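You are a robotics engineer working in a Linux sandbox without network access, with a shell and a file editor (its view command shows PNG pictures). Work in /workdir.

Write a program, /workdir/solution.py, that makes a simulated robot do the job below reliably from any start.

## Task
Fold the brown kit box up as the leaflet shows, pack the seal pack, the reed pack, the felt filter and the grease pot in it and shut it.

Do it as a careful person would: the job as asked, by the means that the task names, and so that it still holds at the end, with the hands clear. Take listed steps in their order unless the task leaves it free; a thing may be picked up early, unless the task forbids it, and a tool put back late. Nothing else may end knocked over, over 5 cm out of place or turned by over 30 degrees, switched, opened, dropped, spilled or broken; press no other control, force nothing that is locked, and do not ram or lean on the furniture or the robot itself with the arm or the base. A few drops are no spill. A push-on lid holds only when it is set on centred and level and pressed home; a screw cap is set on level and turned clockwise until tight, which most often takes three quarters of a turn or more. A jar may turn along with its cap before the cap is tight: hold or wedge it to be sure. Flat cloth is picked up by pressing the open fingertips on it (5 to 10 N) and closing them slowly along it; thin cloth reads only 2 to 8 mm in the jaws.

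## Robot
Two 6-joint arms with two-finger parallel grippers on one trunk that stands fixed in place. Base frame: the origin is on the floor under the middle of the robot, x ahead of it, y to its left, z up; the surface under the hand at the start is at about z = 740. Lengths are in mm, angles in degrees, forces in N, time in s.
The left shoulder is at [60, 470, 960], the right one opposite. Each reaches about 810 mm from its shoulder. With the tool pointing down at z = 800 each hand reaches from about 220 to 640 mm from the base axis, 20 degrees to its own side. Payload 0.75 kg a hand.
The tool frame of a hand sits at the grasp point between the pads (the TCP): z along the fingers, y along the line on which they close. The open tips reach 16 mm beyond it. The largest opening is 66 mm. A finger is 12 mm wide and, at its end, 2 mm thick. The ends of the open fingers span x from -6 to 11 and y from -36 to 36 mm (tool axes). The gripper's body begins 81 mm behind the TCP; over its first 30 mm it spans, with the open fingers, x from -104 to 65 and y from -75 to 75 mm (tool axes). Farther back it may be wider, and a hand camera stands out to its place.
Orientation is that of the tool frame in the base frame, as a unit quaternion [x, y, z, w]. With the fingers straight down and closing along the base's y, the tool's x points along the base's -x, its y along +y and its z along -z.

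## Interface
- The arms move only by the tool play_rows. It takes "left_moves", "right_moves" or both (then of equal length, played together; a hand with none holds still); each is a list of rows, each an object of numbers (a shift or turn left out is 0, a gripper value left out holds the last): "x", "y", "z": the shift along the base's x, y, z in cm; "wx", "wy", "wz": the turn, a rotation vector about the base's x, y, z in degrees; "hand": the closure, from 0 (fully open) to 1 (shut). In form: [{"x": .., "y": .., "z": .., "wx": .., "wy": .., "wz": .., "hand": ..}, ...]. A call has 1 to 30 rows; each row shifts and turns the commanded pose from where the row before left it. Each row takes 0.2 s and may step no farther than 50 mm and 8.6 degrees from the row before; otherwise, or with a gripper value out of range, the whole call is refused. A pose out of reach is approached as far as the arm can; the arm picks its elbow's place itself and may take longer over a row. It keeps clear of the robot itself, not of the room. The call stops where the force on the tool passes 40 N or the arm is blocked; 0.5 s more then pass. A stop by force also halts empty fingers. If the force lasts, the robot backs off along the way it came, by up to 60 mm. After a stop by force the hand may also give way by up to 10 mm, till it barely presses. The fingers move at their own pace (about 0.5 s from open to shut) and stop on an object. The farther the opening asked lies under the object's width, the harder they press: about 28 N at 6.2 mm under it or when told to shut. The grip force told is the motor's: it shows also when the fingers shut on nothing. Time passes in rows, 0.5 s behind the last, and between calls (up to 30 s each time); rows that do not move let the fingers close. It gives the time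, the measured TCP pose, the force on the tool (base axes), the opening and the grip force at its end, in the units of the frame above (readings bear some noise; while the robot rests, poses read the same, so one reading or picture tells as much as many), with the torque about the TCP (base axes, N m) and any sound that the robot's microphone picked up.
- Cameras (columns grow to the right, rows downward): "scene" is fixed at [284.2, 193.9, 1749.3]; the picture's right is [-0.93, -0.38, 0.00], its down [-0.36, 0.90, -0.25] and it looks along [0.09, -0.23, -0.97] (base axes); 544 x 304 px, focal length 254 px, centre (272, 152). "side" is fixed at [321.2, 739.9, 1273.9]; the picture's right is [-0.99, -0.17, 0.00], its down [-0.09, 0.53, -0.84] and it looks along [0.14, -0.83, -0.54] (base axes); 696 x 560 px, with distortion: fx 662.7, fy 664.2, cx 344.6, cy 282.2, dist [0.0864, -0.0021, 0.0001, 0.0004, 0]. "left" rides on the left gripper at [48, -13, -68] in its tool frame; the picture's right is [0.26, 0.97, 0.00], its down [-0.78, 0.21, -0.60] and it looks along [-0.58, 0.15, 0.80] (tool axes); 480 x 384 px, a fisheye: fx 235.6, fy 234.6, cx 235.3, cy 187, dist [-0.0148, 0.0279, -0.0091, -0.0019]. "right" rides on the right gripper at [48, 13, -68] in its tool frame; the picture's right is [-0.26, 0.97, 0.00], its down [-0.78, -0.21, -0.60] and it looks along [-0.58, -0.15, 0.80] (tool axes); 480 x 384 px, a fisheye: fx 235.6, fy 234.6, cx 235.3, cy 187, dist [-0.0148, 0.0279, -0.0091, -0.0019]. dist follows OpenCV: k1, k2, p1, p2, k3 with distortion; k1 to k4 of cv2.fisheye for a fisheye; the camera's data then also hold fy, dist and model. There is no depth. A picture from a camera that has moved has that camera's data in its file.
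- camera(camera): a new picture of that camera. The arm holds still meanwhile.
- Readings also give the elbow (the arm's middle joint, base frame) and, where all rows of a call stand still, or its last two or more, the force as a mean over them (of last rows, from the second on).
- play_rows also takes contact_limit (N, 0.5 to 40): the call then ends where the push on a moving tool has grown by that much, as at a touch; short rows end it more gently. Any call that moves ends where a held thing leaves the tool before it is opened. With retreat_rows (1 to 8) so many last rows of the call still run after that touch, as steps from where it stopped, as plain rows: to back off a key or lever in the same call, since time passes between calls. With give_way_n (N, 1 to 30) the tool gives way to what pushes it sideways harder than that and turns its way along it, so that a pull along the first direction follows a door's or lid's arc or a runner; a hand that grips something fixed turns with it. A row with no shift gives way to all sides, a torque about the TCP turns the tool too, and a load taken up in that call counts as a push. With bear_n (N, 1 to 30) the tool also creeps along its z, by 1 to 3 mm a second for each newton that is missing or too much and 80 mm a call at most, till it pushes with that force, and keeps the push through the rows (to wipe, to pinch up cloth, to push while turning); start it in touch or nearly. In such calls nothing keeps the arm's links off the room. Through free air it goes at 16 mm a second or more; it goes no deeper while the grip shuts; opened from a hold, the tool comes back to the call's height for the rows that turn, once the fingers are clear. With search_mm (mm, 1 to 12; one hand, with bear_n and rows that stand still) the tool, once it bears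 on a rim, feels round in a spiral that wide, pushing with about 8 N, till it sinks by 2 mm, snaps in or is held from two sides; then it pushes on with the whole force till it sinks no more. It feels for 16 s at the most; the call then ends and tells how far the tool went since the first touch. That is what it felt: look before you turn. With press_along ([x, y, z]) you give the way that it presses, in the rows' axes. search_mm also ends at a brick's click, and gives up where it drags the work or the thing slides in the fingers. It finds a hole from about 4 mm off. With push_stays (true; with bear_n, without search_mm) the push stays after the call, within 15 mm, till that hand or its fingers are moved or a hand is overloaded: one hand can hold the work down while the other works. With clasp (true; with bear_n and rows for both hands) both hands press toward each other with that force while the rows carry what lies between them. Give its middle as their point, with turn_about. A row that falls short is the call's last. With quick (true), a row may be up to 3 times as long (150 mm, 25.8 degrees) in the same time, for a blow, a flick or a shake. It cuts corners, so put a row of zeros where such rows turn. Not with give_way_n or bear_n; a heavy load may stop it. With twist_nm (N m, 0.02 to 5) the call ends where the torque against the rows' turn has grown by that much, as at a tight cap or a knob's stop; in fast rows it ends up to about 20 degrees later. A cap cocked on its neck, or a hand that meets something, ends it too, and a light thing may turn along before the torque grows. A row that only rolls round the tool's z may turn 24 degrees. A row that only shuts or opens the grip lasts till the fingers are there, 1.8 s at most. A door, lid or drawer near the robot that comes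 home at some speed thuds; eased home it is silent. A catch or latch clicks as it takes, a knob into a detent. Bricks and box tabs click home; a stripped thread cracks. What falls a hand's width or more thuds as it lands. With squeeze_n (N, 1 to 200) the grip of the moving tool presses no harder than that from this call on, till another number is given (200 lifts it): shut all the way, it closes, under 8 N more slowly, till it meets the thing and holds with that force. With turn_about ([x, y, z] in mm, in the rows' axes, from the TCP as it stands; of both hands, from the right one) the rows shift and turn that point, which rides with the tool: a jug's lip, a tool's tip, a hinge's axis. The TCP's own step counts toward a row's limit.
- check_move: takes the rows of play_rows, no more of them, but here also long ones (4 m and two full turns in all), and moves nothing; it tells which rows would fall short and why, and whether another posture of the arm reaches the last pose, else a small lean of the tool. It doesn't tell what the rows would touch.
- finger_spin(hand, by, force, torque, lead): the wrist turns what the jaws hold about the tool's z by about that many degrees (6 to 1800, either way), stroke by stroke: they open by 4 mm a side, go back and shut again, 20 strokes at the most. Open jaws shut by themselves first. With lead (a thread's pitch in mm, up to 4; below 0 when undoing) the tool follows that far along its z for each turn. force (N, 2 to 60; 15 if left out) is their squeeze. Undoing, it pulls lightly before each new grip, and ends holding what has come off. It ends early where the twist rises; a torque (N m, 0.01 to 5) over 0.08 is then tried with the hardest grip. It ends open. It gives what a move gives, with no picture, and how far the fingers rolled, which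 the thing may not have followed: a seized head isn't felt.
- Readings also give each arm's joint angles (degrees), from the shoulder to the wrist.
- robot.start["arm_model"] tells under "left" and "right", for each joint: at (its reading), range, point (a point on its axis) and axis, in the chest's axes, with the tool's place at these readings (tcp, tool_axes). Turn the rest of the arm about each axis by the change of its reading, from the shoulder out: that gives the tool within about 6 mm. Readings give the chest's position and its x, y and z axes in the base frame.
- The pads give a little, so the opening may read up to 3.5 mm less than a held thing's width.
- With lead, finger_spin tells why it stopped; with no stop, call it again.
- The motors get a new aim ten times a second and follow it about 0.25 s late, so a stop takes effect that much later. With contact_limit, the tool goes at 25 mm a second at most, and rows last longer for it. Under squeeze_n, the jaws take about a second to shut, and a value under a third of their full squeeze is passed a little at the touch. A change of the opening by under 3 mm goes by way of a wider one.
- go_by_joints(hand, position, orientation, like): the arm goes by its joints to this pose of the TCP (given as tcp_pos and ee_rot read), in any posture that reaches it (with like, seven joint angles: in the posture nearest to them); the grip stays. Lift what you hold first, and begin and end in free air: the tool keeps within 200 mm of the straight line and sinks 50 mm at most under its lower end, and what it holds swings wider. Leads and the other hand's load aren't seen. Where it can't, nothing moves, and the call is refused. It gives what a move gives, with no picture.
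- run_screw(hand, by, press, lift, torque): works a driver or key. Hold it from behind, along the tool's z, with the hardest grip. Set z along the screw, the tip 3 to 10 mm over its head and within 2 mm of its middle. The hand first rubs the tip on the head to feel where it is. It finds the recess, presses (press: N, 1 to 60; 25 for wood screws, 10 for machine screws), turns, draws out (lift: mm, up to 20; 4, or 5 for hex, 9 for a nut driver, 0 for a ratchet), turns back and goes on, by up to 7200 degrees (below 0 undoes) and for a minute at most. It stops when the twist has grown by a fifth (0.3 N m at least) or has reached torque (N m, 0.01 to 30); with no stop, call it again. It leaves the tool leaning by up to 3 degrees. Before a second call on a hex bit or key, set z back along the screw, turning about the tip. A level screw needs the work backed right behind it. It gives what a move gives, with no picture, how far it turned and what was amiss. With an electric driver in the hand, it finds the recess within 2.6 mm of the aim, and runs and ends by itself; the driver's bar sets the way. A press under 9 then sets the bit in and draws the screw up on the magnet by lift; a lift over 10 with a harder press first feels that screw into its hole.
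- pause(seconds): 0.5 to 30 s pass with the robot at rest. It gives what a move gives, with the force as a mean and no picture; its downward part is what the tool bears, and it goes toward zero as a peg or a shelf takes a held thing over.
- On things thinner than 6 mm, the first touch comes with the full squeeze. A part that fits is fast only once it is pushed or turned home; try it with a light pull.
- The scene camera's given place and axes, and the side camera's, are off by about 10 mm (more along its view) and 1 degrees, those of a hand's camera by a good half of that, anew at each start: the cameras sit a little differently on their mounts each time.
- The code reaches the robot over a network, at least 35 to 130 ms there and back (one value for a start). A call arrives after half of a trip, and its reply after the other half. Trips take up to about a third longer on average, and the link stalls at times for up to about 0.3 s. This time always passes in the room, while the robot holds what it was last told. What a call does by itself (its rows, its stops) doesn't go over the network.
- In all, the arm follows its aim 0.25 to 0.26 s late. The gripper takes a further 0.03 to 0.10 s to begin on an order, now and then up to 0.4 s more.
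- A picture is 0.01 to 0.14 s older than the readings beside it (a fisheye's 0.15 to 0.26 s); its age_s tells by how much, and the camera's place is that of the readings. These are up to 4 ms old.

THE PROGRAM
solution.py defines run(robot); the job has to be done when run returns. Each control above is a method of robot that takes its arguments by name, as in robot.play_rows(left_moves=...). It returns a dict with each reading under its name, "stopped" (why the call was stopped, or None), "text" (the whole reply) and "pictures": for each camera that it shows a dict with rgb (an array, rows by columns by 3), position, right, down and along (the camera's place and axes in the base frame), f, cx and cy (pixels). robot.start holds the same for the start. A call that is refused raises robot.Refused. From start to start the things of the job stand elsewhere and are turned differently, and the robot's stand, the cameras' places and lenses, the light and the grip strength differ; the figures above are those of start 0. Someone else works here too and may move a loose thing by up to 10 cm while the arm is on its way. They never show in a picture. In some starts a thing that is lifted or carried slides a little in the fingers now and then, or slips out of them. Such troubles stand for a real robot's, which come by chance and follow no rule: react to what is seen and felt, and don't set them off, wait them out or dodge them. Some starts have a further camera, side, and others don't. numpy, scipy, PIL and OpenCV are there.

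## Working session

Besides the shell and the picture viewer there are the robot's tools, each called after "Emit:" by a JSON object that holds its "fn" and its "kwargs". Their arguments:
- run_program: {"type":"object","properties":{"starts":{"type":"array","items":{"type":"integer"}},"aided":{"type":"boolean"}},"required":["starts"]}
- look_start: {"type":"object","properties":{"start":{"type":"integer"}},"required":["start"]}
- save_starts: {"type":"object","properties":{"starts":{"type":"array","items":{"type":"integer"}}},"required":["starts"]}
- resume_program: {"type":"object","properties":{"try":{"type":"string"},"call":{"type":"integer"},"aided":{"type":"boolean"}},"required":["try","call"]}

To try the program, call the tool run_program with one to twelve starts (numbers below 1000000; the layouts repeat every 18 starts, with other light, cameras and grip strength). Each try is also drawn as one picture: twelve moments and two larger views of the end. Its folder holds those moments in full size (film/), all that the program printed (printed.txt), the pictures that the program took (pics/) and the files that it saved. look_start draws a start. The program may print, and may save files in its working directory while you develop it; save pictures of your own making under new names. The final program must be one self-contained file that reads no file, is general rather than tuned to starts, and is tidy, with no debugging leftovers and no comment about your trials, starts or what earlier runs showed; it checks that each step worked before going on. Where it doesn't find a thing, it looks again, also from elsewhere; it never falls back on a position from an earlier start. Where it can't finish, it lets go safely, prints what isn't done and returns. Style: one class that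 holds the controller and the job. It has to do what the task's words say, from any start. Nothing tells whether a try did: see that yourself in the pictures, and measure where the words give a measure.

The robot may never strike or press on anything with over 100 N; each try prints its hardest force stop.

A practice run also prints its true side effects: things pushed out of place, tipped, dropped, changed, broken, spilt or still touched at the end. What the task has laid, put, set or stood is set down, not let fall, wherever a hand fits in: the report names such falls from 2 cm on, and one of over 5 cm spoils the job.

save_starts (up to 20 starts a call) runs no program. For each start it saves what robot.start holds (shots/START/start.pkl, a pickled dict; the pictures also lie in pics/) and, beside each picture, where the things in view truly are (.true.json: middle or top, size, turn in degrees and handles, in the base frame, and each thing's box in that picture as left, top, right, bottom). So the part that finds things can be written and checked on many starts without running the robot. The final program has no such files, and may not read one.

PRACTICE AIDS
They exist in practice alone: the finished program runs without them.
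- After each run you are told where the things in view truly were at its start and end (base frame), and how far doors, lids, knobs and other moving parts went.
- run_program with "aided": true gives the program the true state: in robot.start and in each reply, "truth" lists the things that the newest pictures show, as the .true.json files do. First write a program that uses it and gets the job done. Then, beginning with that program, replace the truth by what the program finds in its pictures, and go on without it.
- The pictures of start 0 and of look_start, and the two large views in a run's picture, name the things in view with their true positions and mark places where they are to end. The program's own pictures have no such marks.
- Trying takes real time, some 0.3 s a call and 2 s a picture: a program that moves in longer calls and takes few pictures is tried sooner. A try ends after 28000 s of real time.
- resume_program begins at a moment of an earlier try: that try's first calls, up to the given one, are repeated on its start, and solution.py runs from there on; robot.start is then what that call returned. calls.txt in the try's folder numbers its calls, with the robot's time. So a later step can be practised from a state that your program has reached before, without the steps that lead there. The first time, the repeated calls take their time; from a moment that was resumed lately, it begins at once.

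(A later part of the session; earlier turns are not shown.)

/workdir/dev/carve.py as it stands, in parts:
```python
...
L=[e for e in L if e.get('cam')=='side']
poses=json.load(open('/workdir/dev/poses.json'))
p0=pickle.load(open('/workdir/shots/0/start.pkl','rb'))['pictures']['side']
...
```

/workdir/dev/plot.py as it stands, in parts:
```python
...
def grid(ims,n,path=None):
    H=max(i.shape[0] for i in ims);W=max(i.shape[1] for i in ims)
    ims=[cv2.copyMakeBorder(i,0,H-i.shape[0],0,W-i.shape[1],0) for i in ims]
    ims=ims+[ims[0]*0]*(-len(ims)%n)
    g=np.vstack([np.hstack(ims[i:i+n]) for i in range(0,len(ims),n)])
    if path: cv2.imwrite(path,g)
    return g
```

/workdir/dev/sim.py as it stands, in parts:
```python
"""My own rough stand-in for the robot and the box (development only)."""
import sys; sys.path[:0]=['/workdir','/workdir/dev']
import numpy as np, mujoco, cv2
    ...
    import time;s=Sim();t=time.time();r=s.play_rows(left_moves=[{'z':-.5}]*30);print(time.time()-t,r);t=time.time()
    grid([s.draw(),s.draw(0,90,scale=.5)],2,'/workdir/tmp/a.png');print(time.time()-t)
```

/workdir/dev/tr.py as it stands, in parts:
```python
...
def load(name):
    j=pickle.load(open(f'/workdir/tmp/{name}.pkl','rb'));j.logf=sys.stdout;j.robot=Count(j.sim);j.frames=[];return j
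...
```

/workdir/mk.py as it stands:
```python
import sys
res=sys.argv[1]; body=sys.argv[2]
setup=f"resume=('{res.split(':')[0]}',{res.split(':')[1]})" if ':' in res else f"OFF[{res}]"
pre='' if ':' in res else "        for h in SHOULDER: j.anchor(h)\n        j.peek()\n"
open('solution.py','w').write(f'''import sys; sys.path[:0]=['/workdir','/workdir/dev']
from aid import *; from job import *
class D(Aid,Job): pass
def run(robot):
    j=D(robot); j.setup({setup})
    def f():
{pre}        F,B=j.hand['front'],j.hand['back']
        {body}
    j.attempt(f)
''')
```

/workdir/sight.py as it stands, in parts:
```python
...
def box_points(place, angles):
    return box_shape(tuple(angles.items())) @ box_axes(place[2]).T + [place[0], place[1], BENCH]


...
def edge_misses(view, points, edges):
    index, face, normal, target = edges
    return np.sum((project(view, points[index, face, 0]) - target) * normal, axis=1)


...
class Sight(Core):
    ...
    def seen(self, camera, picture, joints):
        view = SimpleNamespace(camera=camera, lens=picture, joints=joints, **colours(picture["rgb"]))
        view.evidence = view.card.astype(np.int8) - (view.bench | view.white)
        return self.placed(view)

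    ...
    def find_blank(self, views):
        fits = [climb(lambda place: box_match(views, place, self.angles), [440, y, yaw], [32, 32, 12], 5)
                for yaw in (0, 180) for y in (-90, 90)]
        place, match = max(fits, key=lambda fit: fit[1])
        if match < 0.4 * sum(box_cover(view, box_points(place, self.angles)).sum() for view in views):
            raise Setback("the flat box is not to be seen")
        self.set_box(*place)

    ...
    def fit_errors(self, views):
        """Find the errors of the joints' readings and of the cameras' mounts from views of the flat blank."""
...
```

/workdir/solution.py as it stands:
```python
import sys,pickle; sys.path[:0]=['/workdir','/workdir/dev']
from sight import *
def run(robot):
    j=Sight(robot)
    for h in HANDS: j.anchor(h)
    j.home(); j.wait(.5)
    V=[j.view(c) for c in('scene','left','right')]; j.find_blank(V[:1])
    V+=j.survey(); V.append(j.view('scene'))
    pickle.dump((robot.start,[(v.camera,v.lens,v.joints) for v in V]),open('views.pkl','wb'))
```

```bash
cd /workdir; cat > /tmp/v1.py <<'E'
import sys,pickle,json,time,glob; sys.path[:0]=['/workdir','/workdir/dev']
from sight import *; from plot import grid
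np.set_printoptions(precision=1,suppress=True,linewidth=200)
P=json.load(open('/workdir/dev/poses.json'))
for f in sorted(glob.glob('/workdir/runs/050_*/views.pkl')):
    s=int(f.split('start')[1].split('/')[0]);st,V=pickle.load(open(f,'rb'));j=Sight(SimpleNamespace(start=st));t=time.time()
    V=[j.seen(*v) for v in V]; j.find_blank(V[:1]); ok=j.fit_errors(V); _,E,x,left=j.last_fit
    print(s,ok,len(left),np.percentile(left,[50,90]).round(2).tolist(),(x[30:]-P[s%18]+180)%360-180,round(time.time()-t,1),'\n  ',x[:12],'\n  ',x[12:24],x[24:30])
    if s==int(sys.argv[1]):
        ims=[];pts=box_points(x[30:],j.angles)
        for v,e in zip(V,E):
            im=v.lens['rgb'][:,:,::-1].copy();m=edge_misses(v,pts,e)
            for p,n,d in zip(e[3],e[2],m): cv2.line(im,tuple(p.astype(int)),tuple((p-8*np.clip(d,-4,4)*n).astype(int)),(0,255,255))
            ims.append(cv2.resize(im,(400,320),interpolation=cv2.INTER_AREA))
        grid(ims[:12],4,'/workdir/tmp/a.png')
E
python3 /tmp/v1.py 3
```

```text
0 True 3239 [0.28, 0.96] [ 2.1 -0.9 -0.1] 5.9 
   [-1.6 -0.1 -0.   4.1 -1.   5.9 -1.6 -5.   9.4 -0.1 -0.4 -0.2] 
   [ 0.4  0.4 -0.  -1.7 -0.7 -2.2  7.3  3.5  7.7  0.  -0.3 -0.4] [-0.7  1.4  4.3 -0.3  0.1  0.7]
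11 True 3323 [0.26, 0.79] [-0.  -2.7 -0.4] 5.5 
   [-0.3 -0.   0.1 -0.1 -1.2  0.7  3.1 -1.5  0.1 -0.2 -0.  -0.1] 
   [ 0.1  0.1  0.1 -1.8  0.9 -1.2 -2.4 -0.5 -5.6 -0.8 -0.1 -0.1] [-4.3  0.3  5.7 -0.2 -0.8  0.7]
12 True 3410 [0.29, 0.92] [-2.7 -3.8  0.1] 5.4 
   [ 2.5  0.1 -0.7 -6.9  2.3 -1.   7.1  1.   3.9  0.1  0.2  0. ] 
   [ 1.   0.1  0.1 -3.4  0.7 -1.4  1.1 -4.9  2.6 -0.5 -0.2 -0.2] [ 4.9  2.5 24.2 -0.5  1.  -0.1]
16 True 3533 [0.26, 0.86] [6.7 4.  0.4] 4.5 
   [-1.   0.  -0.2  4.1 -0.5 -2.3  3.   0.4  9.   0.4 -0.  -0.1] 
   [-0.3 -0.4  0.2  1.9 -2.5 -0.8  0.3  1.8 -0.4  0.1 -0.3 -0.2] [ 3.3 -6.9  9.7  0.9  0.7 -1.3]
3 True 2587 [0.28, 0.88] [4.7 4.1 0.7] 3.9 
   [ 0.8 -0.2  0.3 -0.2  0.   0.5 -1.3  4.1 14.6 -0.1  0.2  0.2] 
   [ 0.4 -0.5  0.3  0.5 -2.4  1.7  0.5 -0.5 -0.4 -0.2 -0.   0. ] [ 0.6  0.4 -8.5  0.1 -0.1 -1. ]
7 True 3329 [0.28, 0.89] [2.4 5.2 0.5] 3.8 
   [-0.2 -0.1  0.4  2.8  0.2 -0.9 -5.8 -2.   0.7 -0.9  0.   0.1] 
   [ 0.1  0.1 -0.1  0.8 -1.6 -1.7  0.7 -4.1  9.9 -0.  -0.1 -0.1] [-0.6  2.7 -6.6 -0.6 -0.4 -0.5]
```

```bash
cd /workdir && ls -la && ls dev runs | head -100 && wc -l core.py job.py sight.py mk.py dev/*.py
```

```text
total 108
drwxr-xr-x  9 agent agent  4096 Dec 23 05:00 .
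drwxr-xr-x 22 root  root   4096 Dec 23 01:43 ..
-rwxr-xr-x  1 agent agent    59 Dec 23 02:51 L
drwxr-xr-x  2 agent agent  4096 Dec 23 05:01 __pycache__
-rw-r--r--  1 agent agent 17059 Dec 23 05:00 core.py
drwxr-xr-x  3 agent agent  4096 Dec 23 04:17 dev
-rw-r--r--  1 agent agent 12674 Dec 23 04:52 job.py
-rw-r--r--  1 agent agent  2430 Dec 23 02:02 kin.py
-rw-r--r--  1 agent agent  5773 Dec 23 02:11 lib.py
-rw-r--r--  1 agent agent   519 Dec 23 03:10 mk.py
drwxr-xr-x  2 agent agent  4096 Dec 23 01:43 pics
drwxr-xr-x 57 agent agent  4096 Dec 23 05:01 runs
drwxr-xr-x 20 agent agent  4096 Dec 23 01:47 shots
-rw-r--r--  1 agent agent 10785 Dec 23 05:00 sight.py
-rw-r--r--  1 agent agent   383 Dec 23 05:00 solution.py
drwxr-xr-x  3 agent agent  4096 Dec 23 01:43 start0
drwxr-xr-x  2 agent agent  4096 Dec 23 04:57 tmp
dev:
__pycache__
aid.py
blank.png
cam.py
carve.py
fitcal.py
fitcam.py
fitfric.py
geo0.py
jd.py
plot.py
poses.json
show.py
sim.py
summ.py
tops.py
tr.py

runs:
002_start4
003_start0
004_start0
004_start12
005_start12
006_start12
007_start0
008_start0
009_start0
010_start0
011_start12
012_start12
013_start12
014_start12
015_start12
016_start12
017_start12
018_start12
019_start12
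020_start12
021_start12
022_start12
023_start12
024_start0
025_start12
026_start12
027_start12
028_start12
029_start12
030_start12
031_start12
032_start12
033_start12
034_start12
035_start12
036_start12
037_start12
038_start12
039_start12
040_start12
041_start12
042_start12
043_start12
044_start12
045_start12
046_start12
047_start12
048_start12
049_start12
050_start0
050_start11
050_start12
050_start16
050_start3
050_start7
  351 core.py
  249 job.py
  218 sight.py
   14 mk.py
   60 dev/aid.py
   18 dev/cam.py
   24 dev/carve.py
   23 dev/fitcal.py
   61 dev/fitcam.py
   25 dev/fitfric.py
   28 dev/geo0.py
    8 dev/jd.py
   24 dev/plot.py
   12 dev/show.py
  175 dev/sim.py
   11 dev/summ.py
    9 dev/tops.py
   25 dev/tr.py
 1335 total
```

```bash
cd /workdir && cat core.py
```

```text
import re
from collections import namedtuple
from functools import lru_cache, partial
from types import SimpleNamespace

import cv2
import numpy as np
from scipy.ndimage import map_coordinates
from scipy.optimize import least_squares
from scipy.spatial.transform import Rotation

# ---------------------------------------------------------------- the arms
BENCH = 740.0
UP = np.array([0.0, 0.0, 1.0])
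HANDS = {"left": 1, "right": -1}
SHOULDER = {hand: np.array([60.0, 470.0 * s, 960.0]) for hand, s in HANDS.items()}
UPPER_ARM, FOREARM, HAND = np.array([60.0, 0.0, 300.0]), 300.0, 199.8
TIP = np.array([2.0, 0.0, 16.0])                    # middle of the fingertips, tool frame
OPEN = 66.0
JOINT_MIN = np.array([-175, -104, 15, -175, -105, -175])
JOINT_MAX = np.array([175, 70, 178, 175, 126, 175])
GIVE = np.array([0.29, 0.158, 0.175, 0.95, 0.33, 0.27])  # degrees per N m
SAG = np.array([0, 0.2, 0.13, 0.4, 0.2, 0])  # the same under the arm's own weight
DRAG = np.array([0.1, 0.38, 0.5, 0.17, 0.2, 0.2])  # degrees by which friction holds a joint back
DRAG_PER_LOAD = np.array([0, 0.11, 0, 0, 0, 0])

Pose = namedtuple("Pose", "tip axes gap push", defaults=[np.zeros(3)])


def sin(degrees):
    return np.sin(np.radians(degrees))


def cos(degrees):
    return np.cos(np.radians(degrees))


def unit(vector):
    return np.asarray(vector, float) / np.linalg.norm(vector)


def about_z(degrees):
    c, s = cos(degrees), sin(degrees)
    return np.array([[c, -s, 0], [s, c, 0], [0, 0, 1]])


def about_y(degrees):
    c, s = cos(degrees), sin(degrees)
    return np.array([[c, 0, s], [0, 1, 0], [-s, 0, c]])


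def turned(vector):
    return Rotation.from_rotvec(vector, degrees=True).as_matrix()


def turn_between(start, end):
    return Rotation.from_matrix(end @ start.T).as_rotvec(degrees=True)


def leaning(u, v):
    """Direction of fingers that point down, and by these angles along the first and the second axis."""
    return np.array([np.tan(np.radians(u)), np.tan(np.radians(v)), -1.0])


def bench_pose(point, fingers, camera, gap):
    """The tips are at `point` over the bench, the fingers point along `fingers`, the camera stands out towards `camera`."""
    z = unit(fingers)
    y = unit(np.cross(z, camera))
    return Pose(point + BENCH * UP, np.array([np.cross(y, z), y, z]).T, gap)


def forward(hand, q):
    """TCP, tool axes, elbow and wrist at the joint angles q."""
    upper = about_z(q[0]) @ about_y(q[1])
    fore = upper @ about_y(q[2])
    elbow = SHOULDER[hand] + upper @ UPPER_ARM
    wrist = elbow + FOREARM * fore[:, 2]
    axes = fore @ about_z(q[3]) @ about_y(q[4]) @ about_z(q[5])
    return wrist + HAND * axes[:, 2], axes, elbow, wrist


def inverse(hand, pose):
    """Joint angles for a pose; a pose out of reach gives an elbow below its range."""
    wrist = pose.tip - pose.axes @ (TIP + HAND * UP) - SHOULDER[hand]
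    upper, bend = np.linalg.norm(UPPER_ARM), np.arctan2(UPPER_ARM[0], UPPER_ARM[2])
    elbow = np.arccos(np.clip((wrist @ wrist - upper**2 - FOREARM**2) / (2 * upper * FOREARM), -1, 1))
    lean = np.arctan2(np.hypot(*wrist[:2]), wrist[2])
    lean -= np.arctan2(FOREARM * np.sin(elbow), upper + FOREARM * np.cos(elbow))
    q = np.degrees([np.arctan2(wrist[1], wrist[0]), lean - bend, elbow + bend])
    m = (about_z(q[0]) @ about_y(q[1] + q[2])).T @ pose.axes
    rest = [np.arctan2(m[1, 2], m[0, 2]), np.arccos(np.clip(m[2, 2], -1, 1)), np.arctan2(m[2, 1], -m[2, 0])]
    return np.r_[q, np.degrees(rest)]


def within_reach(hand, pose, reach=592.0):
    """The pose, leaning about its tips towards the shoulder as far as it has to."""
    for _ in range(45):
        shaft = -pose.axes @ (TIP + HAND * UP)
        if np.linalg.norm(pose.tip + shaft - SHOULDER[hand]) < reach and inverse(hand, pose)[1] < 65:
            break
        pose = pose._replace(axes=turned(unit(np.cross(shaft, SHOULDER[hand] - pose.tip))) @ pose.axes)
    return pose


def pose_at(hand, q, gap=0.0):
    tcp, axes = forward(hand, q)[:2]
    return Pose(tcp + axes @ TIP, axes, gap)


def moments(hand, q, push):
    """Moments about the joints (N m): of the arm's own weight, and of a force at the fingertips."""
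    tcp, tool, elbow, wrist = forward(hand, q)
    shoulder, fore = SHOULDER[hand], about_z(q[0]) @ about_y(q[1] + q[2])
    axes = np.array([UP, fore[:, 1], fore[:, 1], fore[:, 2], (fore @ about_z(q[3]))[:, 1], tool[:, 2]])
    joints = np.array([shoulder, shoulder, elbow, wrist, wrist, wrist])
    weight = np.zeros(6)
    for mass, centre, n in ((0.79, shoulder + 0.68 * (elbow - shoulder), 2), (0.74, elbow + 0.62 * (wrist - elbow), 4),
                            (0.12, wrist + 45 * tool[:, 2], 5), (0.62, wrist + tool @ [-12, 0, 115], 6)):
        lever = centre - joints[:n]
        weight[:n] += mass * 9.81e-3 * (lever[:, 0] * axes[:n, 1] - lever[:, 1] * axes[:n, 0])
    return weight, np.cross(axes, tcp + tool @ TIP - joints) @ push / 1000


# ---------------------------------------------------------------- the box
# Box frame: the origin is on the bench under the middle of the base, u runs across the box away from the robot,
# v towards the lid. A panel is given as it lies in the flat blank; its angle is 0 flat and 90 in the shut box.
CARD = 3.0
Panel = namedtuple("Panel", "parent hinge out outline")


def blank():
    def strip(half, near, far, far_half=None):
        return [(-half, near), (half, near), (far_half or half, far), (-(far_half or half), far)]

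    panels = {
        "base": (None, (0, 0), (0, 1), strip(91.5, -81.5, 81.5)),
        "front wall": ("base", (0, -81.5), (0, -1), strip(91.5, -81.5, -134.6)),
        "wall top": ("front wall", (0, -134.6), (0, -1), strip(89.5, -134.6, -141.2)),
        "inner wall": ("wall top", (0, -141.2), (0, -1), strip(89.5, -141.2, -193.5, 86)),
        "back wall": ("base", (0, 81.5), (0, 1), strip(91.5, 81.5, 134.7)),
        "lid": ("back wall", (0, 134.7), (0, 1), strip(87, 134.7, 287.7)),
        "flap": ("lid", (0, 287.7), (0, 1), strip(82, 287.7, 333, 70)),
    }
    ear = [(93.5, 78.2), (143, 78.2), (143, 118), (133.5, 138.2), (93.5, 138.2)]
    wing = [(87, 281), (87, 140), (108, 150), (120, 166), (132, 189), (132, 264)]
    side = [(91.5, -78.2), (91.5, 78.2), (144.5, 78.2), (144.5, -78.2)]
    for name, s in SIDES.items():
        panels[f"{name} side"] = ("base", (91.5 * s, 0), (s, 0), np.multiply(side, (s, 1)))
        panels[f"{name} wing"] = ("lid", (87 * s, 0), (s, 0), np.multiply(wing, (s, 1)))
        for end, t in ENDS.items():
            panels[f"{name} {end} ear"] = (f"{name} side", (0, 78.2 * t), (0, t), np.multiply(ear, (s, t)))
    return {name: Panel(parent, np.array([*hinge, CARD / 2]), np.array([*out, 0.0]), np.array(outline, float))
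            for name, (parent, hinge, out, outline) in panels.items()}


SIDES, ENDS = {"far": 1, "near": -1}, {"front": -1, "back": 1}
PANELS = blank()


def width(name):
    panel = PANELS[name]
    return np.max((panel.outline - panel.hinge[:2]) @ panel.out[:2])


def folded(name, angles):
    """Turn and shift that take a panel from the flat blank to its place at these crease angles."""
    panel = PANELS[name]
    if panel.parent is None:
        return np.eye(3), np.zeros(3)
    turn, shift = folded(panel.parent, angles)
    fold = turned(np.cross(panel.out, UP) * angles.get(name, 0.0))
    return turn @ fold, shift + turn @ (panel.hinge - fold @ panel.hinge)


def on_panel(name, angles, out, along=0.0, off=0.0):
    """The point `out` from a panel's crease, at `along` in the crease's direction, `off` its outer face."""
    panel = PANELS[name]
    turn, shift = folded(name, angles)
    return turn @ (panel.hinge + out * panel.out + along * np.abs(panel.out[[1, 0, 2]]) - (off + CARD / 2) * UP) + shift


class Setback(Exception):
    """A step did not go as it should."""


class Core:
    def __init__(self, robot):
        self.robot, self.reading = robot, robot.start
        self.arms = {}
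        for hand in SHOULDER:
            self.arms[hand] = SimpleNamespace(offset=np.zeros(6))
            self.adopt(hand)
        self.heard, self.carrying = "", False

    # ------------------------------------------------------------ moving the arms
    def joints(self, hand):
        q = np.array(self.reading[f"{hand}_joint angles"])[[0, 1, 3, 4, 5, 6]]
        return q * [-1, 1, 1, -1, 1, -1] if hand == "left" else q

    def measured(self, hand):
        return pose_at(hand, self.joints(hand) + self.arms[hand].offset, self.reading[f"{hand}_opening"])

    def aimed(self, hand):
        arm = self.arms[hand]
        return pose_at(hand, arm.aim + arm.offset, arm.gap)._replace(push=arm.push)

    def force(self, hand):
        return np.array(self.reading[f"{hand}_wrist_force"])

    def adopt(self, hand):
        """Take the measured pose as the aim, as the robot does at the start and after a stop."""
        arm, q = self.arms[hand], self.joints(hand)
        arm.aim, arm.drift, arm.gap, arm.push = q, np.zeros(6), self.reading[f"{hand}_opening"], np.zeros(3)
        arm.command = self.resting_command(hand)

    def resting_command(self, hand):
        self.arms[hand].anchored = False
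        q = self.joints(hand)
        return (*forward(hand, q - SAG * moments(hand, q, np.zeros(3))[0])[:2], self.reading[f"{hand}_opening"])

    def command(self, hand, aim, gap, push):
        """The TCP, axes and opening to ask for so that the joints get to `aim` against their sag and friction."""
        arm, (weight, effort) = self.arms[hand], moments(hand, aim, push)
        arm.drift = np.clip(arm.drift + (aim - arm.aim) / 0.15, -1, 1)
        arm.aim, arm.gap, arm.push = aim, gap, push
        drag = arm.drift * (DRAG + DRAG_PER_LOAD * np.abs(effort - weight))
        return (*forward(hand, aim + GIVE * effort - SAG * weight + drag)[:2], gap)

    def reachable(self, hand, pose, margin=3.0):
        q = inverse(hand, pose) - self.arms[hand].offset
        return bool(np.all(q > JOINT_MIN + margin) and np.all(q < JOINT_MAX - margin))

    def rows(self, commands):
        """The rows from the hands' last commands to these, as many as their limits call for."""
        steps = {hand: np.r_[(tcp - self.arms[hand].command[0]) / 10, turn_between(self.arms[hand].command[1], axes)]
                 for hand, (tcp, axes, _) in commands.items()}
        count = 1 + int(max(max(np.linalg.norm(s[:3]) / 4.5, np.linalg.norm(s[3:]) / 8.4) for s in steps.values()))
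        rows = {}
        for hand, (tcp, axes, gap) in commands.items():
            arm, row = self.arms[hand], dict(zip(("x", "y", "z", "wx", "wy", "wz"), (steps[hand] / count).tolist()))
            if abs(gap - arm.command[2]) > 3.2 or gap == 0 != arm.command[2]:
                row["hand"] = float(np.clip(1 - gap / OPEN, 0, 1))
            arm.command = tcp, axes, gap if "hand" in row else arm.command[2]
            rows[f"{hand}_moves"] = row
        return [rows] * count

    def play(self, tracks, **options):
        """Play a list of (joint angles, gap, push) for each hand."""
        for hand, track in tracks.items():
            if any(np.any(q < JOINT_MIN + 2) or np.any(q > JOINT_MAX - 2) for q, _, _ in track):
                raise Setback(f"the {hand} arm cannot reach")
        plan = [{hand: self.command(hand, *step) for hand, step in zip(tracks, steps)} for steps in zip(*tracks.values())]
        while plan:
            idle = {hand: arm.command for hand, arm in self.arms.items()}
            rows, left = [], []
            while plan and len(rows) < 27:
                new = self.rows(plan[0])
                rows, left, plan = rows + new, left + [plan] * len(new), plan[1:]
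            self.reading = self.robot.play_rows(**{key: [row[key] for row in rows] for key in rows[0]}, **options)
            self.heard += self.reading["text"]
            stopped = self.reading["stopped"]
            if stopped and "left the tool" in stopped and not self.carrying:
                # card that folds between the fingers is taken for a thing that slips out of them
                row = re.search(r"row (\d+)", self.reading["text"])
                plan = [{**idle, **commands} for commands in left[min(int(row[1]), len(left) - 1) if row else -1]]
                for hand, arm in self.arms.items():
                    arm.command = self.resting_command(hand)
            elif stopped or "out of reach" in self.reading["text"]:
                for hand in SHOULDER:
                    self.adopt(hand)
                raise Setback(f"a move was stopped: {stopped}")

    def move(self, paths, step=20.0, turn=6.0, **options):
        """Move hands in straight lines through their lists of poses, by at most `step` and `turn` a row."""
        last, tracks = {hand: self.aimed(hand) for hand in paths}, {hand: [] for hand in paths}
        for goals in zip(*paths.values()):
            legs = {hand: (goal.tip - last[hand].tip, turn_between(last[hand].axes, goal.axes))
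                    for hand, goal in zip(paths, goals)}
            count = 1 + int(max(max(np.linalg.norm(d) / step, np.linalg.norm(w) / turn) for d, w in legs.values()))
            for (hand, (d, w)), goal in zip(legs.items(), goals):
                for t in np.arange(1, count + 1) / count:
                    pose = Pose(last[hand].tip + t * d, turned(t * w) @ last[hand].axes, goal.gap)
                    push = last[hand].push + t * (goal.push - last[hand].push)
                    tracks[hand].append((inverse(hand, pose) - self.arms[hand].offset, goal.gap, push))
                last[hand] = goal
        self.play(tracks, **options)

    def go(self, hand, *poses, **options):
        self.move({hand: poses}, **options)

    def shift(self, hand, by, gap=None, **options):
        """Shift a hand along the box's axes."""
        pose = self.aimed(hand)
        self.go(hand, Pose(pose.tip + self.axes @ by, pose.axes, pose.gap if gap is None else gap), **options)

    def swing(self, goals):
        """Take hands through free air to new poses: the tips go straight, the wrists turn the way their joints allow."""
        tracks, ends = {}, {hand: inverse(hand, goal) - self.arms[hand].offset for hand, goal in goals.items()}
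        count = 2 + int(max(max(np.linalg.norm(goals[hand].tip - self.aimed(hand).tip) / 30,
                                np.linalg.norm(ends[hand] - self.arms[hand].aim) / 4.5) for hand in goals))
        for hand, goal in goals.items():
            arm, start, tracks[hand] = self.arms[hand], self.aimed(hand), []
            for t in np.arange(1, count + 1) / count:
                q = arm.aim + t * (ends[hand] - arm.aim)
                pose = Pose(start.tip + t * (goal.tip - start.tip), forward(hand, q + arm.offset)[1], goal.gap)
                tracks[hand].append((inverse(hand, pose) - arm.offset, goal.gap, goal.push))
        self.play(tracks)

    def anchor(self, hand):
        """Give the robot the command anew as a whole pose, so that rows start from a known one."""
        tcp, axes, _ = self.arms[hand].command
        self.arms[hand].anchored = True
        self.reading = self.robot.go_by_joints(hand=hand, position=tcp.tolist(),
                                               orientation=Rotation.from_matrix(axes).as_quat().tolist())

    def wait(self, seconds):
        self.reading = self.robot.pause(seconds=seconds)

    def touch(self, hand):
        """Lower a hand that is about to touch till it does; gives how far above its first aim that was."""
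        first = self.aimed(hand).tip[2]
        for _ in range(10):
            before = self.measured(hand).tip[2]
            self.shift(hand, [0, 0, -2.5])
            height = self.measured(hand).tip[2]
            if before - height < 1.2 and self.force(hand)[2] > 6.0:
                return height - first
        raise Setback(f"the {hand} hand finds nothing to press on")

    # ------------------------------------------------------------ places on the box
    def set_box(self, x, y, yaw):
        """Note where the box lies; at yaw 0 its lid is towards the left arm."""
        lid_left = cos(yaw) > 0
        self.origin, self.yaw, self.place = np.array([x, y, BENCH]), yaw, np.array([x, y, yaw])
        self.axes = about_z(yaw) @ np.diag([1.0 if lid_left else -1.0, 1, 1])
        self.hand = {"front": "right", "back": "left"} if lid_left else {"front": "left", "back": "right"}

    def local(self, point):
        return self.axes.T @ (point - self.origin)

    def pose(self, point, fingers, camera, gap=0.0, finger=None, push=(0, 0, 0)):
        """A pose from box coordinates: the tips' middle is at `point`, or else the tip that lies towards `finger`.

        The fingers point along `fingers`, and the hand's camera stands out towards `camera`.
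        """
        z = unit(self.axes @ fingers)
        y = unit(np.cross(z, self.axes @ camera))
        tip = self.origin + self.axes @ point
        if finger is not None:
            tip = tip - y * gap / 2 * np.sign(y @ self.axes @ finger)
        return Pose(tip, np.array([np.cross(y, z), y, z]).T, gap, self.axes @ push)
```

```bash
cd /workdir && cat job.py
```

```text
from core import *


def leaning(u, v):
    """Direction of fingers that point down and by these angles towards +u and +v."""
    return np.array([np.tan(np.radians(u)), np.tan(np.radians(v)), -1.0])


U, V = np.eye(3)[:2]
RISE = np.cumsum(np.r_[0, [0.3] * 10, 0.6, 1, 1.5, 2, 2.5, [3] * 20])


class Job(Core):
    def hold(self, hand, u, v, fingers, camera, newtons=28):
        pose = within_reach(hand, self.pose([u, v, 5], fingers, camera))
        self.travel(hand, pose._replace(tip=pose.tip + 20 * UP))
        self.go(hand, *[pose._replace(push=-newtons * t * UP) for t in np.linspace(0, 1, 5)], step=9)

    def rise(self, hand, height=90):
        now = self.aimed(hand)
        poses = [now._replace(push=now.push * t, tip=now.tip + (1 - t) * 2 * UP) for t in (0.66, 0.33, 0)] if now.push.any() else []
        if now.tip[2] < BENCH + height - 5:
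            poses.append(Pose(np.r_[now.tip[:2], BENCH + height], now.axes, now.gap))
        if poses:
            self.go(hand, *poses)

    def travel(self, hand, goal, height=90):
        self.rise(hand, height)
        if not getattr(self.arms[hand], "anchored", False):
            self.anchor(hand)
        self.swing({hand: goal._replace(tip=np.r_[goal.tip[:2], max(goal.tip[2], BENCH + height)])})
        if goal.tip[2] < BENCH + height:
            self.go(hand, goal)

    def lag(self, hand):
        return self.axes.T @ (self.measured(hand).tip - self.aimed(hand).tip)

    def at_edge(self, name, along, fingers, camera, angle=0.0, strut=0.0, lift=0.0, below=0.0, beyond=0.0):
        """Open jaws whose outer fingertip meets a panel's free edge, pushing along the panel and across it."""
        out = PANELS[name].out
        radial, normal = out * cos(angle) + UP * sin(angle), UP * cos(angle) - out * sin(angle)
        point = on_panel(name, {name: angle}, width(name), along) - below * (UP if angle < 90 else radial)
        return self.pose(point + beyond * out + UP, fingers, camera, OPEN, out, lift * normal - strut * radial)

    def engage(self, hand, at, preload):
        self.go(hand, at(below=-12, beyond=10), at(beyond=10), at(beyond=10, lift=-5), step=7)
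        self.go(hand, *[at(strut=strut, lift=-4) for strut in (3, preload / 2, preload)], step=3.5)

    def prise(self, hand, name, at, upto=30, preload=16):
        self.travel(hand, at(below=-25, beyond=10))
        for attempt in range(4):
            self.engage(hand, at, preload)
            self.go(hand, *[at(a, preload, min(5, a / 2)) for a in np.degrees(RISE / width(name)) if a < upto], step=9)
            self.peek(hand)
            caught = self.lag(hand) @ PANELS[name].out > -0.55 * preload
            self.go(hand, at(upto, preload / 2), at(upto), at(below=-width(name) * sin(upto), beyond=10))
            self.peek(hand)
            if caught:
                return
        raise Setback("no lift")

    def fold_up(self, hand, name, along, fingers, camera, upto=153, press=20, dwell=20):
        at = partial(self.at_edge, name, along, fingers, camera)
        self.prise(hand, name, at)
        self.engage(hand, at, 13)
        self.go(hand, *[at(a, np.interp(a, [30, 70], [13, 0]), 4, np.interp(a, [7, 50], [6, 12])) for a in np.linspace(7, 70, 12)], step=9)
        self.peek(hand)
        self.go(hand, *[at(a, 0, np.interp(a, [upto - 23, upto], [4, press]), 12) for a in np.linspace(70, upto, 12)], step=9)
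        self.peek(hand)
        self.wait(dwell)
        self.go(hand, at(upto, below=12), at(0.8 * upto, below=12), at(0.55 * upto, below=10, beyond=4), at(0.55 * upto, below=-35, beyond=15), step=15)
        self.peek(hand)

    def side(self, side):
        F, B, s = self.hand["front"], self.hand["back"], SIDES[side]
        self.hold(B, 0, 0, leaning(8, -30), -V)
        self.fold_up(F, f"{side} side", -42, about_z(-6 * s) @ leaning(-7 * s, 30), about_z(-6 * s) @ V)

    def carry(self, x, y):
        F, B = self.hand["front"], self.hand["back"]
        self.travel(B, self.pose([0, 150, 120], leaning(8, -30), -V))
        def at(gap, up=0):
            return self.pose([96, -20, 25 + up], leaning(0, 25), V, gap)
        self.travel(F, at(40))
        self.go(F, at(0), at(0), at(0))
        self.set_box(x, y if F == "left" else -y, 180 if F == "left" else 0)
        self.go(F, at(0), step=8, turn=2)
        self.go(F, at(40), at(40), at(40), at(40, 65))
        self.peek(F)

    def twist_ear(self, end, side):
        hand, s, t, name = self.hand[end], SIDES[side], ENDS[end], f"{side} {end} ear"
        def at(a, gap, up=0, push=0):
            angles = {name: a, f"{side} side": 88}
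            point = on_panel(name, angles, 44, 118 * s, -1.5)
            along = (on_panel(name, angles, 0, 118 * s, -1.5) - point) * [-s, -s, 0]
            return within_reach(hand, self.pose(point + up * UP, leaning(0, -4 * t), along, gap, push=push * (on_panel(name, angles, 44, 118 * s, -2.5) - point)))
        self.travel(hand, at(-12, 60))
        self.go(hand, *[at(a, 12, push=1.5) for a in np.linspace(-12, 142, 12)], at(142, 5, push=2), step=12, turn=7)
        self.peek(hand)
        self.wait(15)
        self.go(hand, at(120, 20), at(100, 30), at(80, 30), at(80, 30, 65))
        self.peek(hand)

    def front(self):
        hand, name = self.hand["front"], "front wall"
        self.hold(self.hand["back"], 0, 52, leaning(8, -33), -V, 28)
        self.prise(hand, "inner wall", partial(self.at_edge, "inner wall", 0, leaning(0, 10), -U), 45, 14)

        def under(a, off=0, strut=0, push=2):
            radial, normal = UP * sin(a) - V * cos(a), UP * cos(a) + V * sin(a)
            tilt = np.interp(a, [6, 20], [38, 48])
            slope = max(a, 90 - (tilt - 22))
            point = on_panel(name, {name: a}, 111) - (off + 2) * V - np.interp(a, [30, 75], [11, 24]) * (UP * sin(slope) - V * cos(slope))
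            return self.pose(point + UP, leaning(0, tilt), -U, push=push * normal - strut * radial)
        self.go(hand, under(20, 30, push=0), under(20, 30, push=0), under(6, 16, push=0), under(6, 16, push=-3), step=10)
        self.go(hand, *[under(a, strut=np.interp(a, [15, 45], [7, 0])) for a in np.linspace(6, 90, 16)], step=14)
        self.peek(hand)
        if self.true['front wall'] < 50: raise Setback('wall')

    def roll(self):
        F = self.hand["front"]
        def at(roll, gap):
            angles = {"front wall": 88, "wall top": min(90, 0.85 * roll), "inner wall": roll - min(90, 0.85 * roll)}
            reach, push, pull = (np.interp(roll, [0, 40, 90, 120, 150], values) for values in
                                 ([30, 27, 16, 22, 36], [2, 5, 11, 9, 5], [0, 0, 0, 3, 1]))
            point = on_panel("inner wall", angles, reach)
            return self.pose(point, leaning(0, min(48, (180 - roll) * 0.44)), -U, gap, V,
                             on_panel("inner wall", angles, reach + pull, 0, -push) - point)
        def astride(v, z, lean, gap, push=(0, 0, 0)):
            return self.pose([0, v, z], leaning(0, lean), -U, gap, push=push)
        self.go(F, *[at(0, gap) for gap in np.linspace(0, OPEN, 12)], *[at(a, OPEN) for a in np.linspace(5, 90, 10)], step=12)
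        self.peek(F)
        self.go(F, *[at(92, gap) for gap in np.linspace(OPEN, 30, 10)], *[at(a, 30) for a in np.linspace(98, 146, 7)], step=12)
        self.peek(F)
        self.heard = ""
        for _ in range(3):
            self.go(F, astride(-68, 21, -8, 30, 3 * UP), *[astride(-83 + gap / 2, 21, -6, gap, 4 * UP) for gap in (22, 22, 22, 15, 15, 15)],
                    *[astride(-78, 21, -2, 0, 4 * UP)] * 4)
            self.peek(F)
            self.go(F, astride(-78, 21, -2, 0, -8 * V), *[astride(-83, 21, -2, 20, -19 * V)] * 3)
            self.peek(F)
            self.go(F, astride(-83, 21, -2, 20, -19 * V - 10 * UP), astride(-83, 14, -2, 20, -19 * V - 21 * UP), step=2)
            self.peek(F)
            if self.heard.count("click") >= 2:
                break
        self.go(F, *[astride(-78, 17, 0, 36)] * 3)
        self.rise(F)
        self.peek(F)

    def drag(self, x, y):
        F, B = self.hand["front"], self.hand["back"]
        self.travel(B, self.pose([0, 150, 120], leaning(8, -30), -V))
        def at(gap, up=0):
            return self.pose([0, -78, 25 + up], leaning(0, 0), -U, gap)
        self.travel(F, at(40))
        self.go(F, at(0), at(0), at(0))
        self.set_box(x, y if F == "left" else -y, 180 if F == "left" else 0)
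        self.go(F, at(0), step=8, turn=2)
        self.go(F, at(40), at(40), at(40), at(40, 65))
        self.peek(F)

    def steady(self):
        """The front hand rests the backs of its fingers on the front wall."""
        def at(up, newtons):
            return self.pose([0, -58, 51 + up], leaning(0, 56), -U, push=-newtons * UP)
        F = self.hand["front"]
        self.travel(F, at(20, 0))
        self.go(F, *[at(0, newtons) for newtons in np.linspace(0, 18, 4)], step=9)
        self.peek(F)

    def back_ears(self):
        self.steady()
        for side in SIDES:
            self.twist_ear("back", side)

    def wings(self, upto=155, flap=125, skip=0):
        F, B = self.hand["front"], self.hand["back"]
        for side, s in list(SIDES.items())[skip:]:
            self.travel(B, self.pose([100 * s, 300, 90], leaning(0, -18), -V, OPEN))
            self.hold(F, -5 - 15 * s, 182, leaning(14, 31), V)
            self.fold_up(B, f"{side} wing", 222, leaning(-7 * s, -20 - 5 * s), -V, upto, 7, 15)
        self.travel(B, self.pose([0, 330, 90], leaning(0, -20), -V, OPEN))
        self.hold(F, 5, 192, leaning(14, 33), V)
        self.fold_up(B, "flap", 0, leaning(0, -20), -U, flap, 7, 1)

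    def lift_lid(self):
        F, B = self.hand["front"], self.hand["back"]
        self.steady()
        def at(a, gap, up=0):
            point = on_panel("near wing", {"back wall": a, "near wing": 90}, 30, 197, -1.5)
            return self.pose(point + up * UP, leaning(0, np.interp(a, [0, 68], [-15, 8])), -V, gap)
        self.travel(B, at(0, 36))
        self.go(B, at(0, 0), at(0, 0), at(0, 0), squeeze_n=8)
        self.go(B, *[at(a, 0) for a in np.linspace(0, 68, 18)])
        self.peek(B); self.peek(F)
        self.wait(10)
        self.go(B, at(55, 0), at(42, 0), at(32, 0), at(32, 36), at(32, 36), at(32, 36, 60), squeeze_n=200)
        self.peek(B); self.peek(F)

    def behind_lid(self, wall, lid=0, reach=153, under=0, off=0, push=1.5, lean=50, gap=0):
        angles = {"back wall": wall, "lid": lid}
        point = on_panel("lid", angles, reach)
        slope = max(wall + lid, 90 - (lean - 22))
        return self.pose(point + (off + 2) * V - under * (UP * sin(slope) + V * cos(slope)), leaning(0, -lean), -U, gap, -V,
                         on_panel("lid", angles, reach, 0, -push) - point)

    def push_lid_up(self, start):
        B = self.hand["back"]
        self.go(B, *[self.behind_lid(a, under=np.interp(a, [15, 60, 90], [45, 60, 55])) for a in np.arange(start, 91, 4)], step=18)
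        self.peek(B)
        self.go(B, self.behind_lid(90, reach=45, push=3), step=9)
        self.peek(B)

    def raise_lid(self):
        B = self.hand["back"]
        self.travel(B, self.behind_lid(15, under=45, off=70), 190)
        self.push_lid_up(15)
        self.wait(15)
        self.go(B, self.behind_lid(90, reach=30, off=200, push=0), step=25)
        self.peek(B)

    def close(self):
        F, B = self.hand["front"], self.hand["back"]
        self.push_lid_up(40)
        def at(lid, push=5):
            return self.behind_lid(91, lid, np.interp(lid, [0, 40, 90], [45, 48, 60]), off=-2, push=push,
                                   lean=np.interp(lid, [40, 70, 90], [50, 30, 12]), gap=np.interp(lid, [0, 30], [0, OPEN]))
        for lo, hi in ((0, 30), (30, 40), (40, 55)):
            self.go(B, *[at(lid) for lid in np.arange(lo, hi + 1, 2.5)])
            self.peek(B)
        def tuck(lid, flap, off=0, push=0):
            angles = {"back wall": 90, "lid": lid, "flap": flap}
            return self.pose(on_panel("flap", angles, 26, 0, off), leaning(0, 56), -U, push=push * V)
        self.rise(F, 70)
        self.go(F, self.pose([0, -130, 75], leaning(0, 56), -U))
        self.go(B, at(60), at(64), at(67))
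        self.peek(F)
        self.go(F, tuck(67, 90, 35), tuck(67, 90, 10), tuck(67, 105, 0, 6), step=6)
        self.peek(F)
        lids = np.linspace(67, 77, 6)
        self.move({F: [tuck(lid, 105, 0, 6) for lid in lids], B: [at(lid) for lid in lids]})
        self.peek(F)
        self.go(F, self.pose([0, -110, 80], leaning(0, 56), -U))
        self.go(B, *[at(lid, 5 + (lid - 77) / 2) for lid in np.linspace(77, 92, 8)])
        self.peek(F)
        self.wait(15)
        self.rise(B)
        self.peek(F)
```

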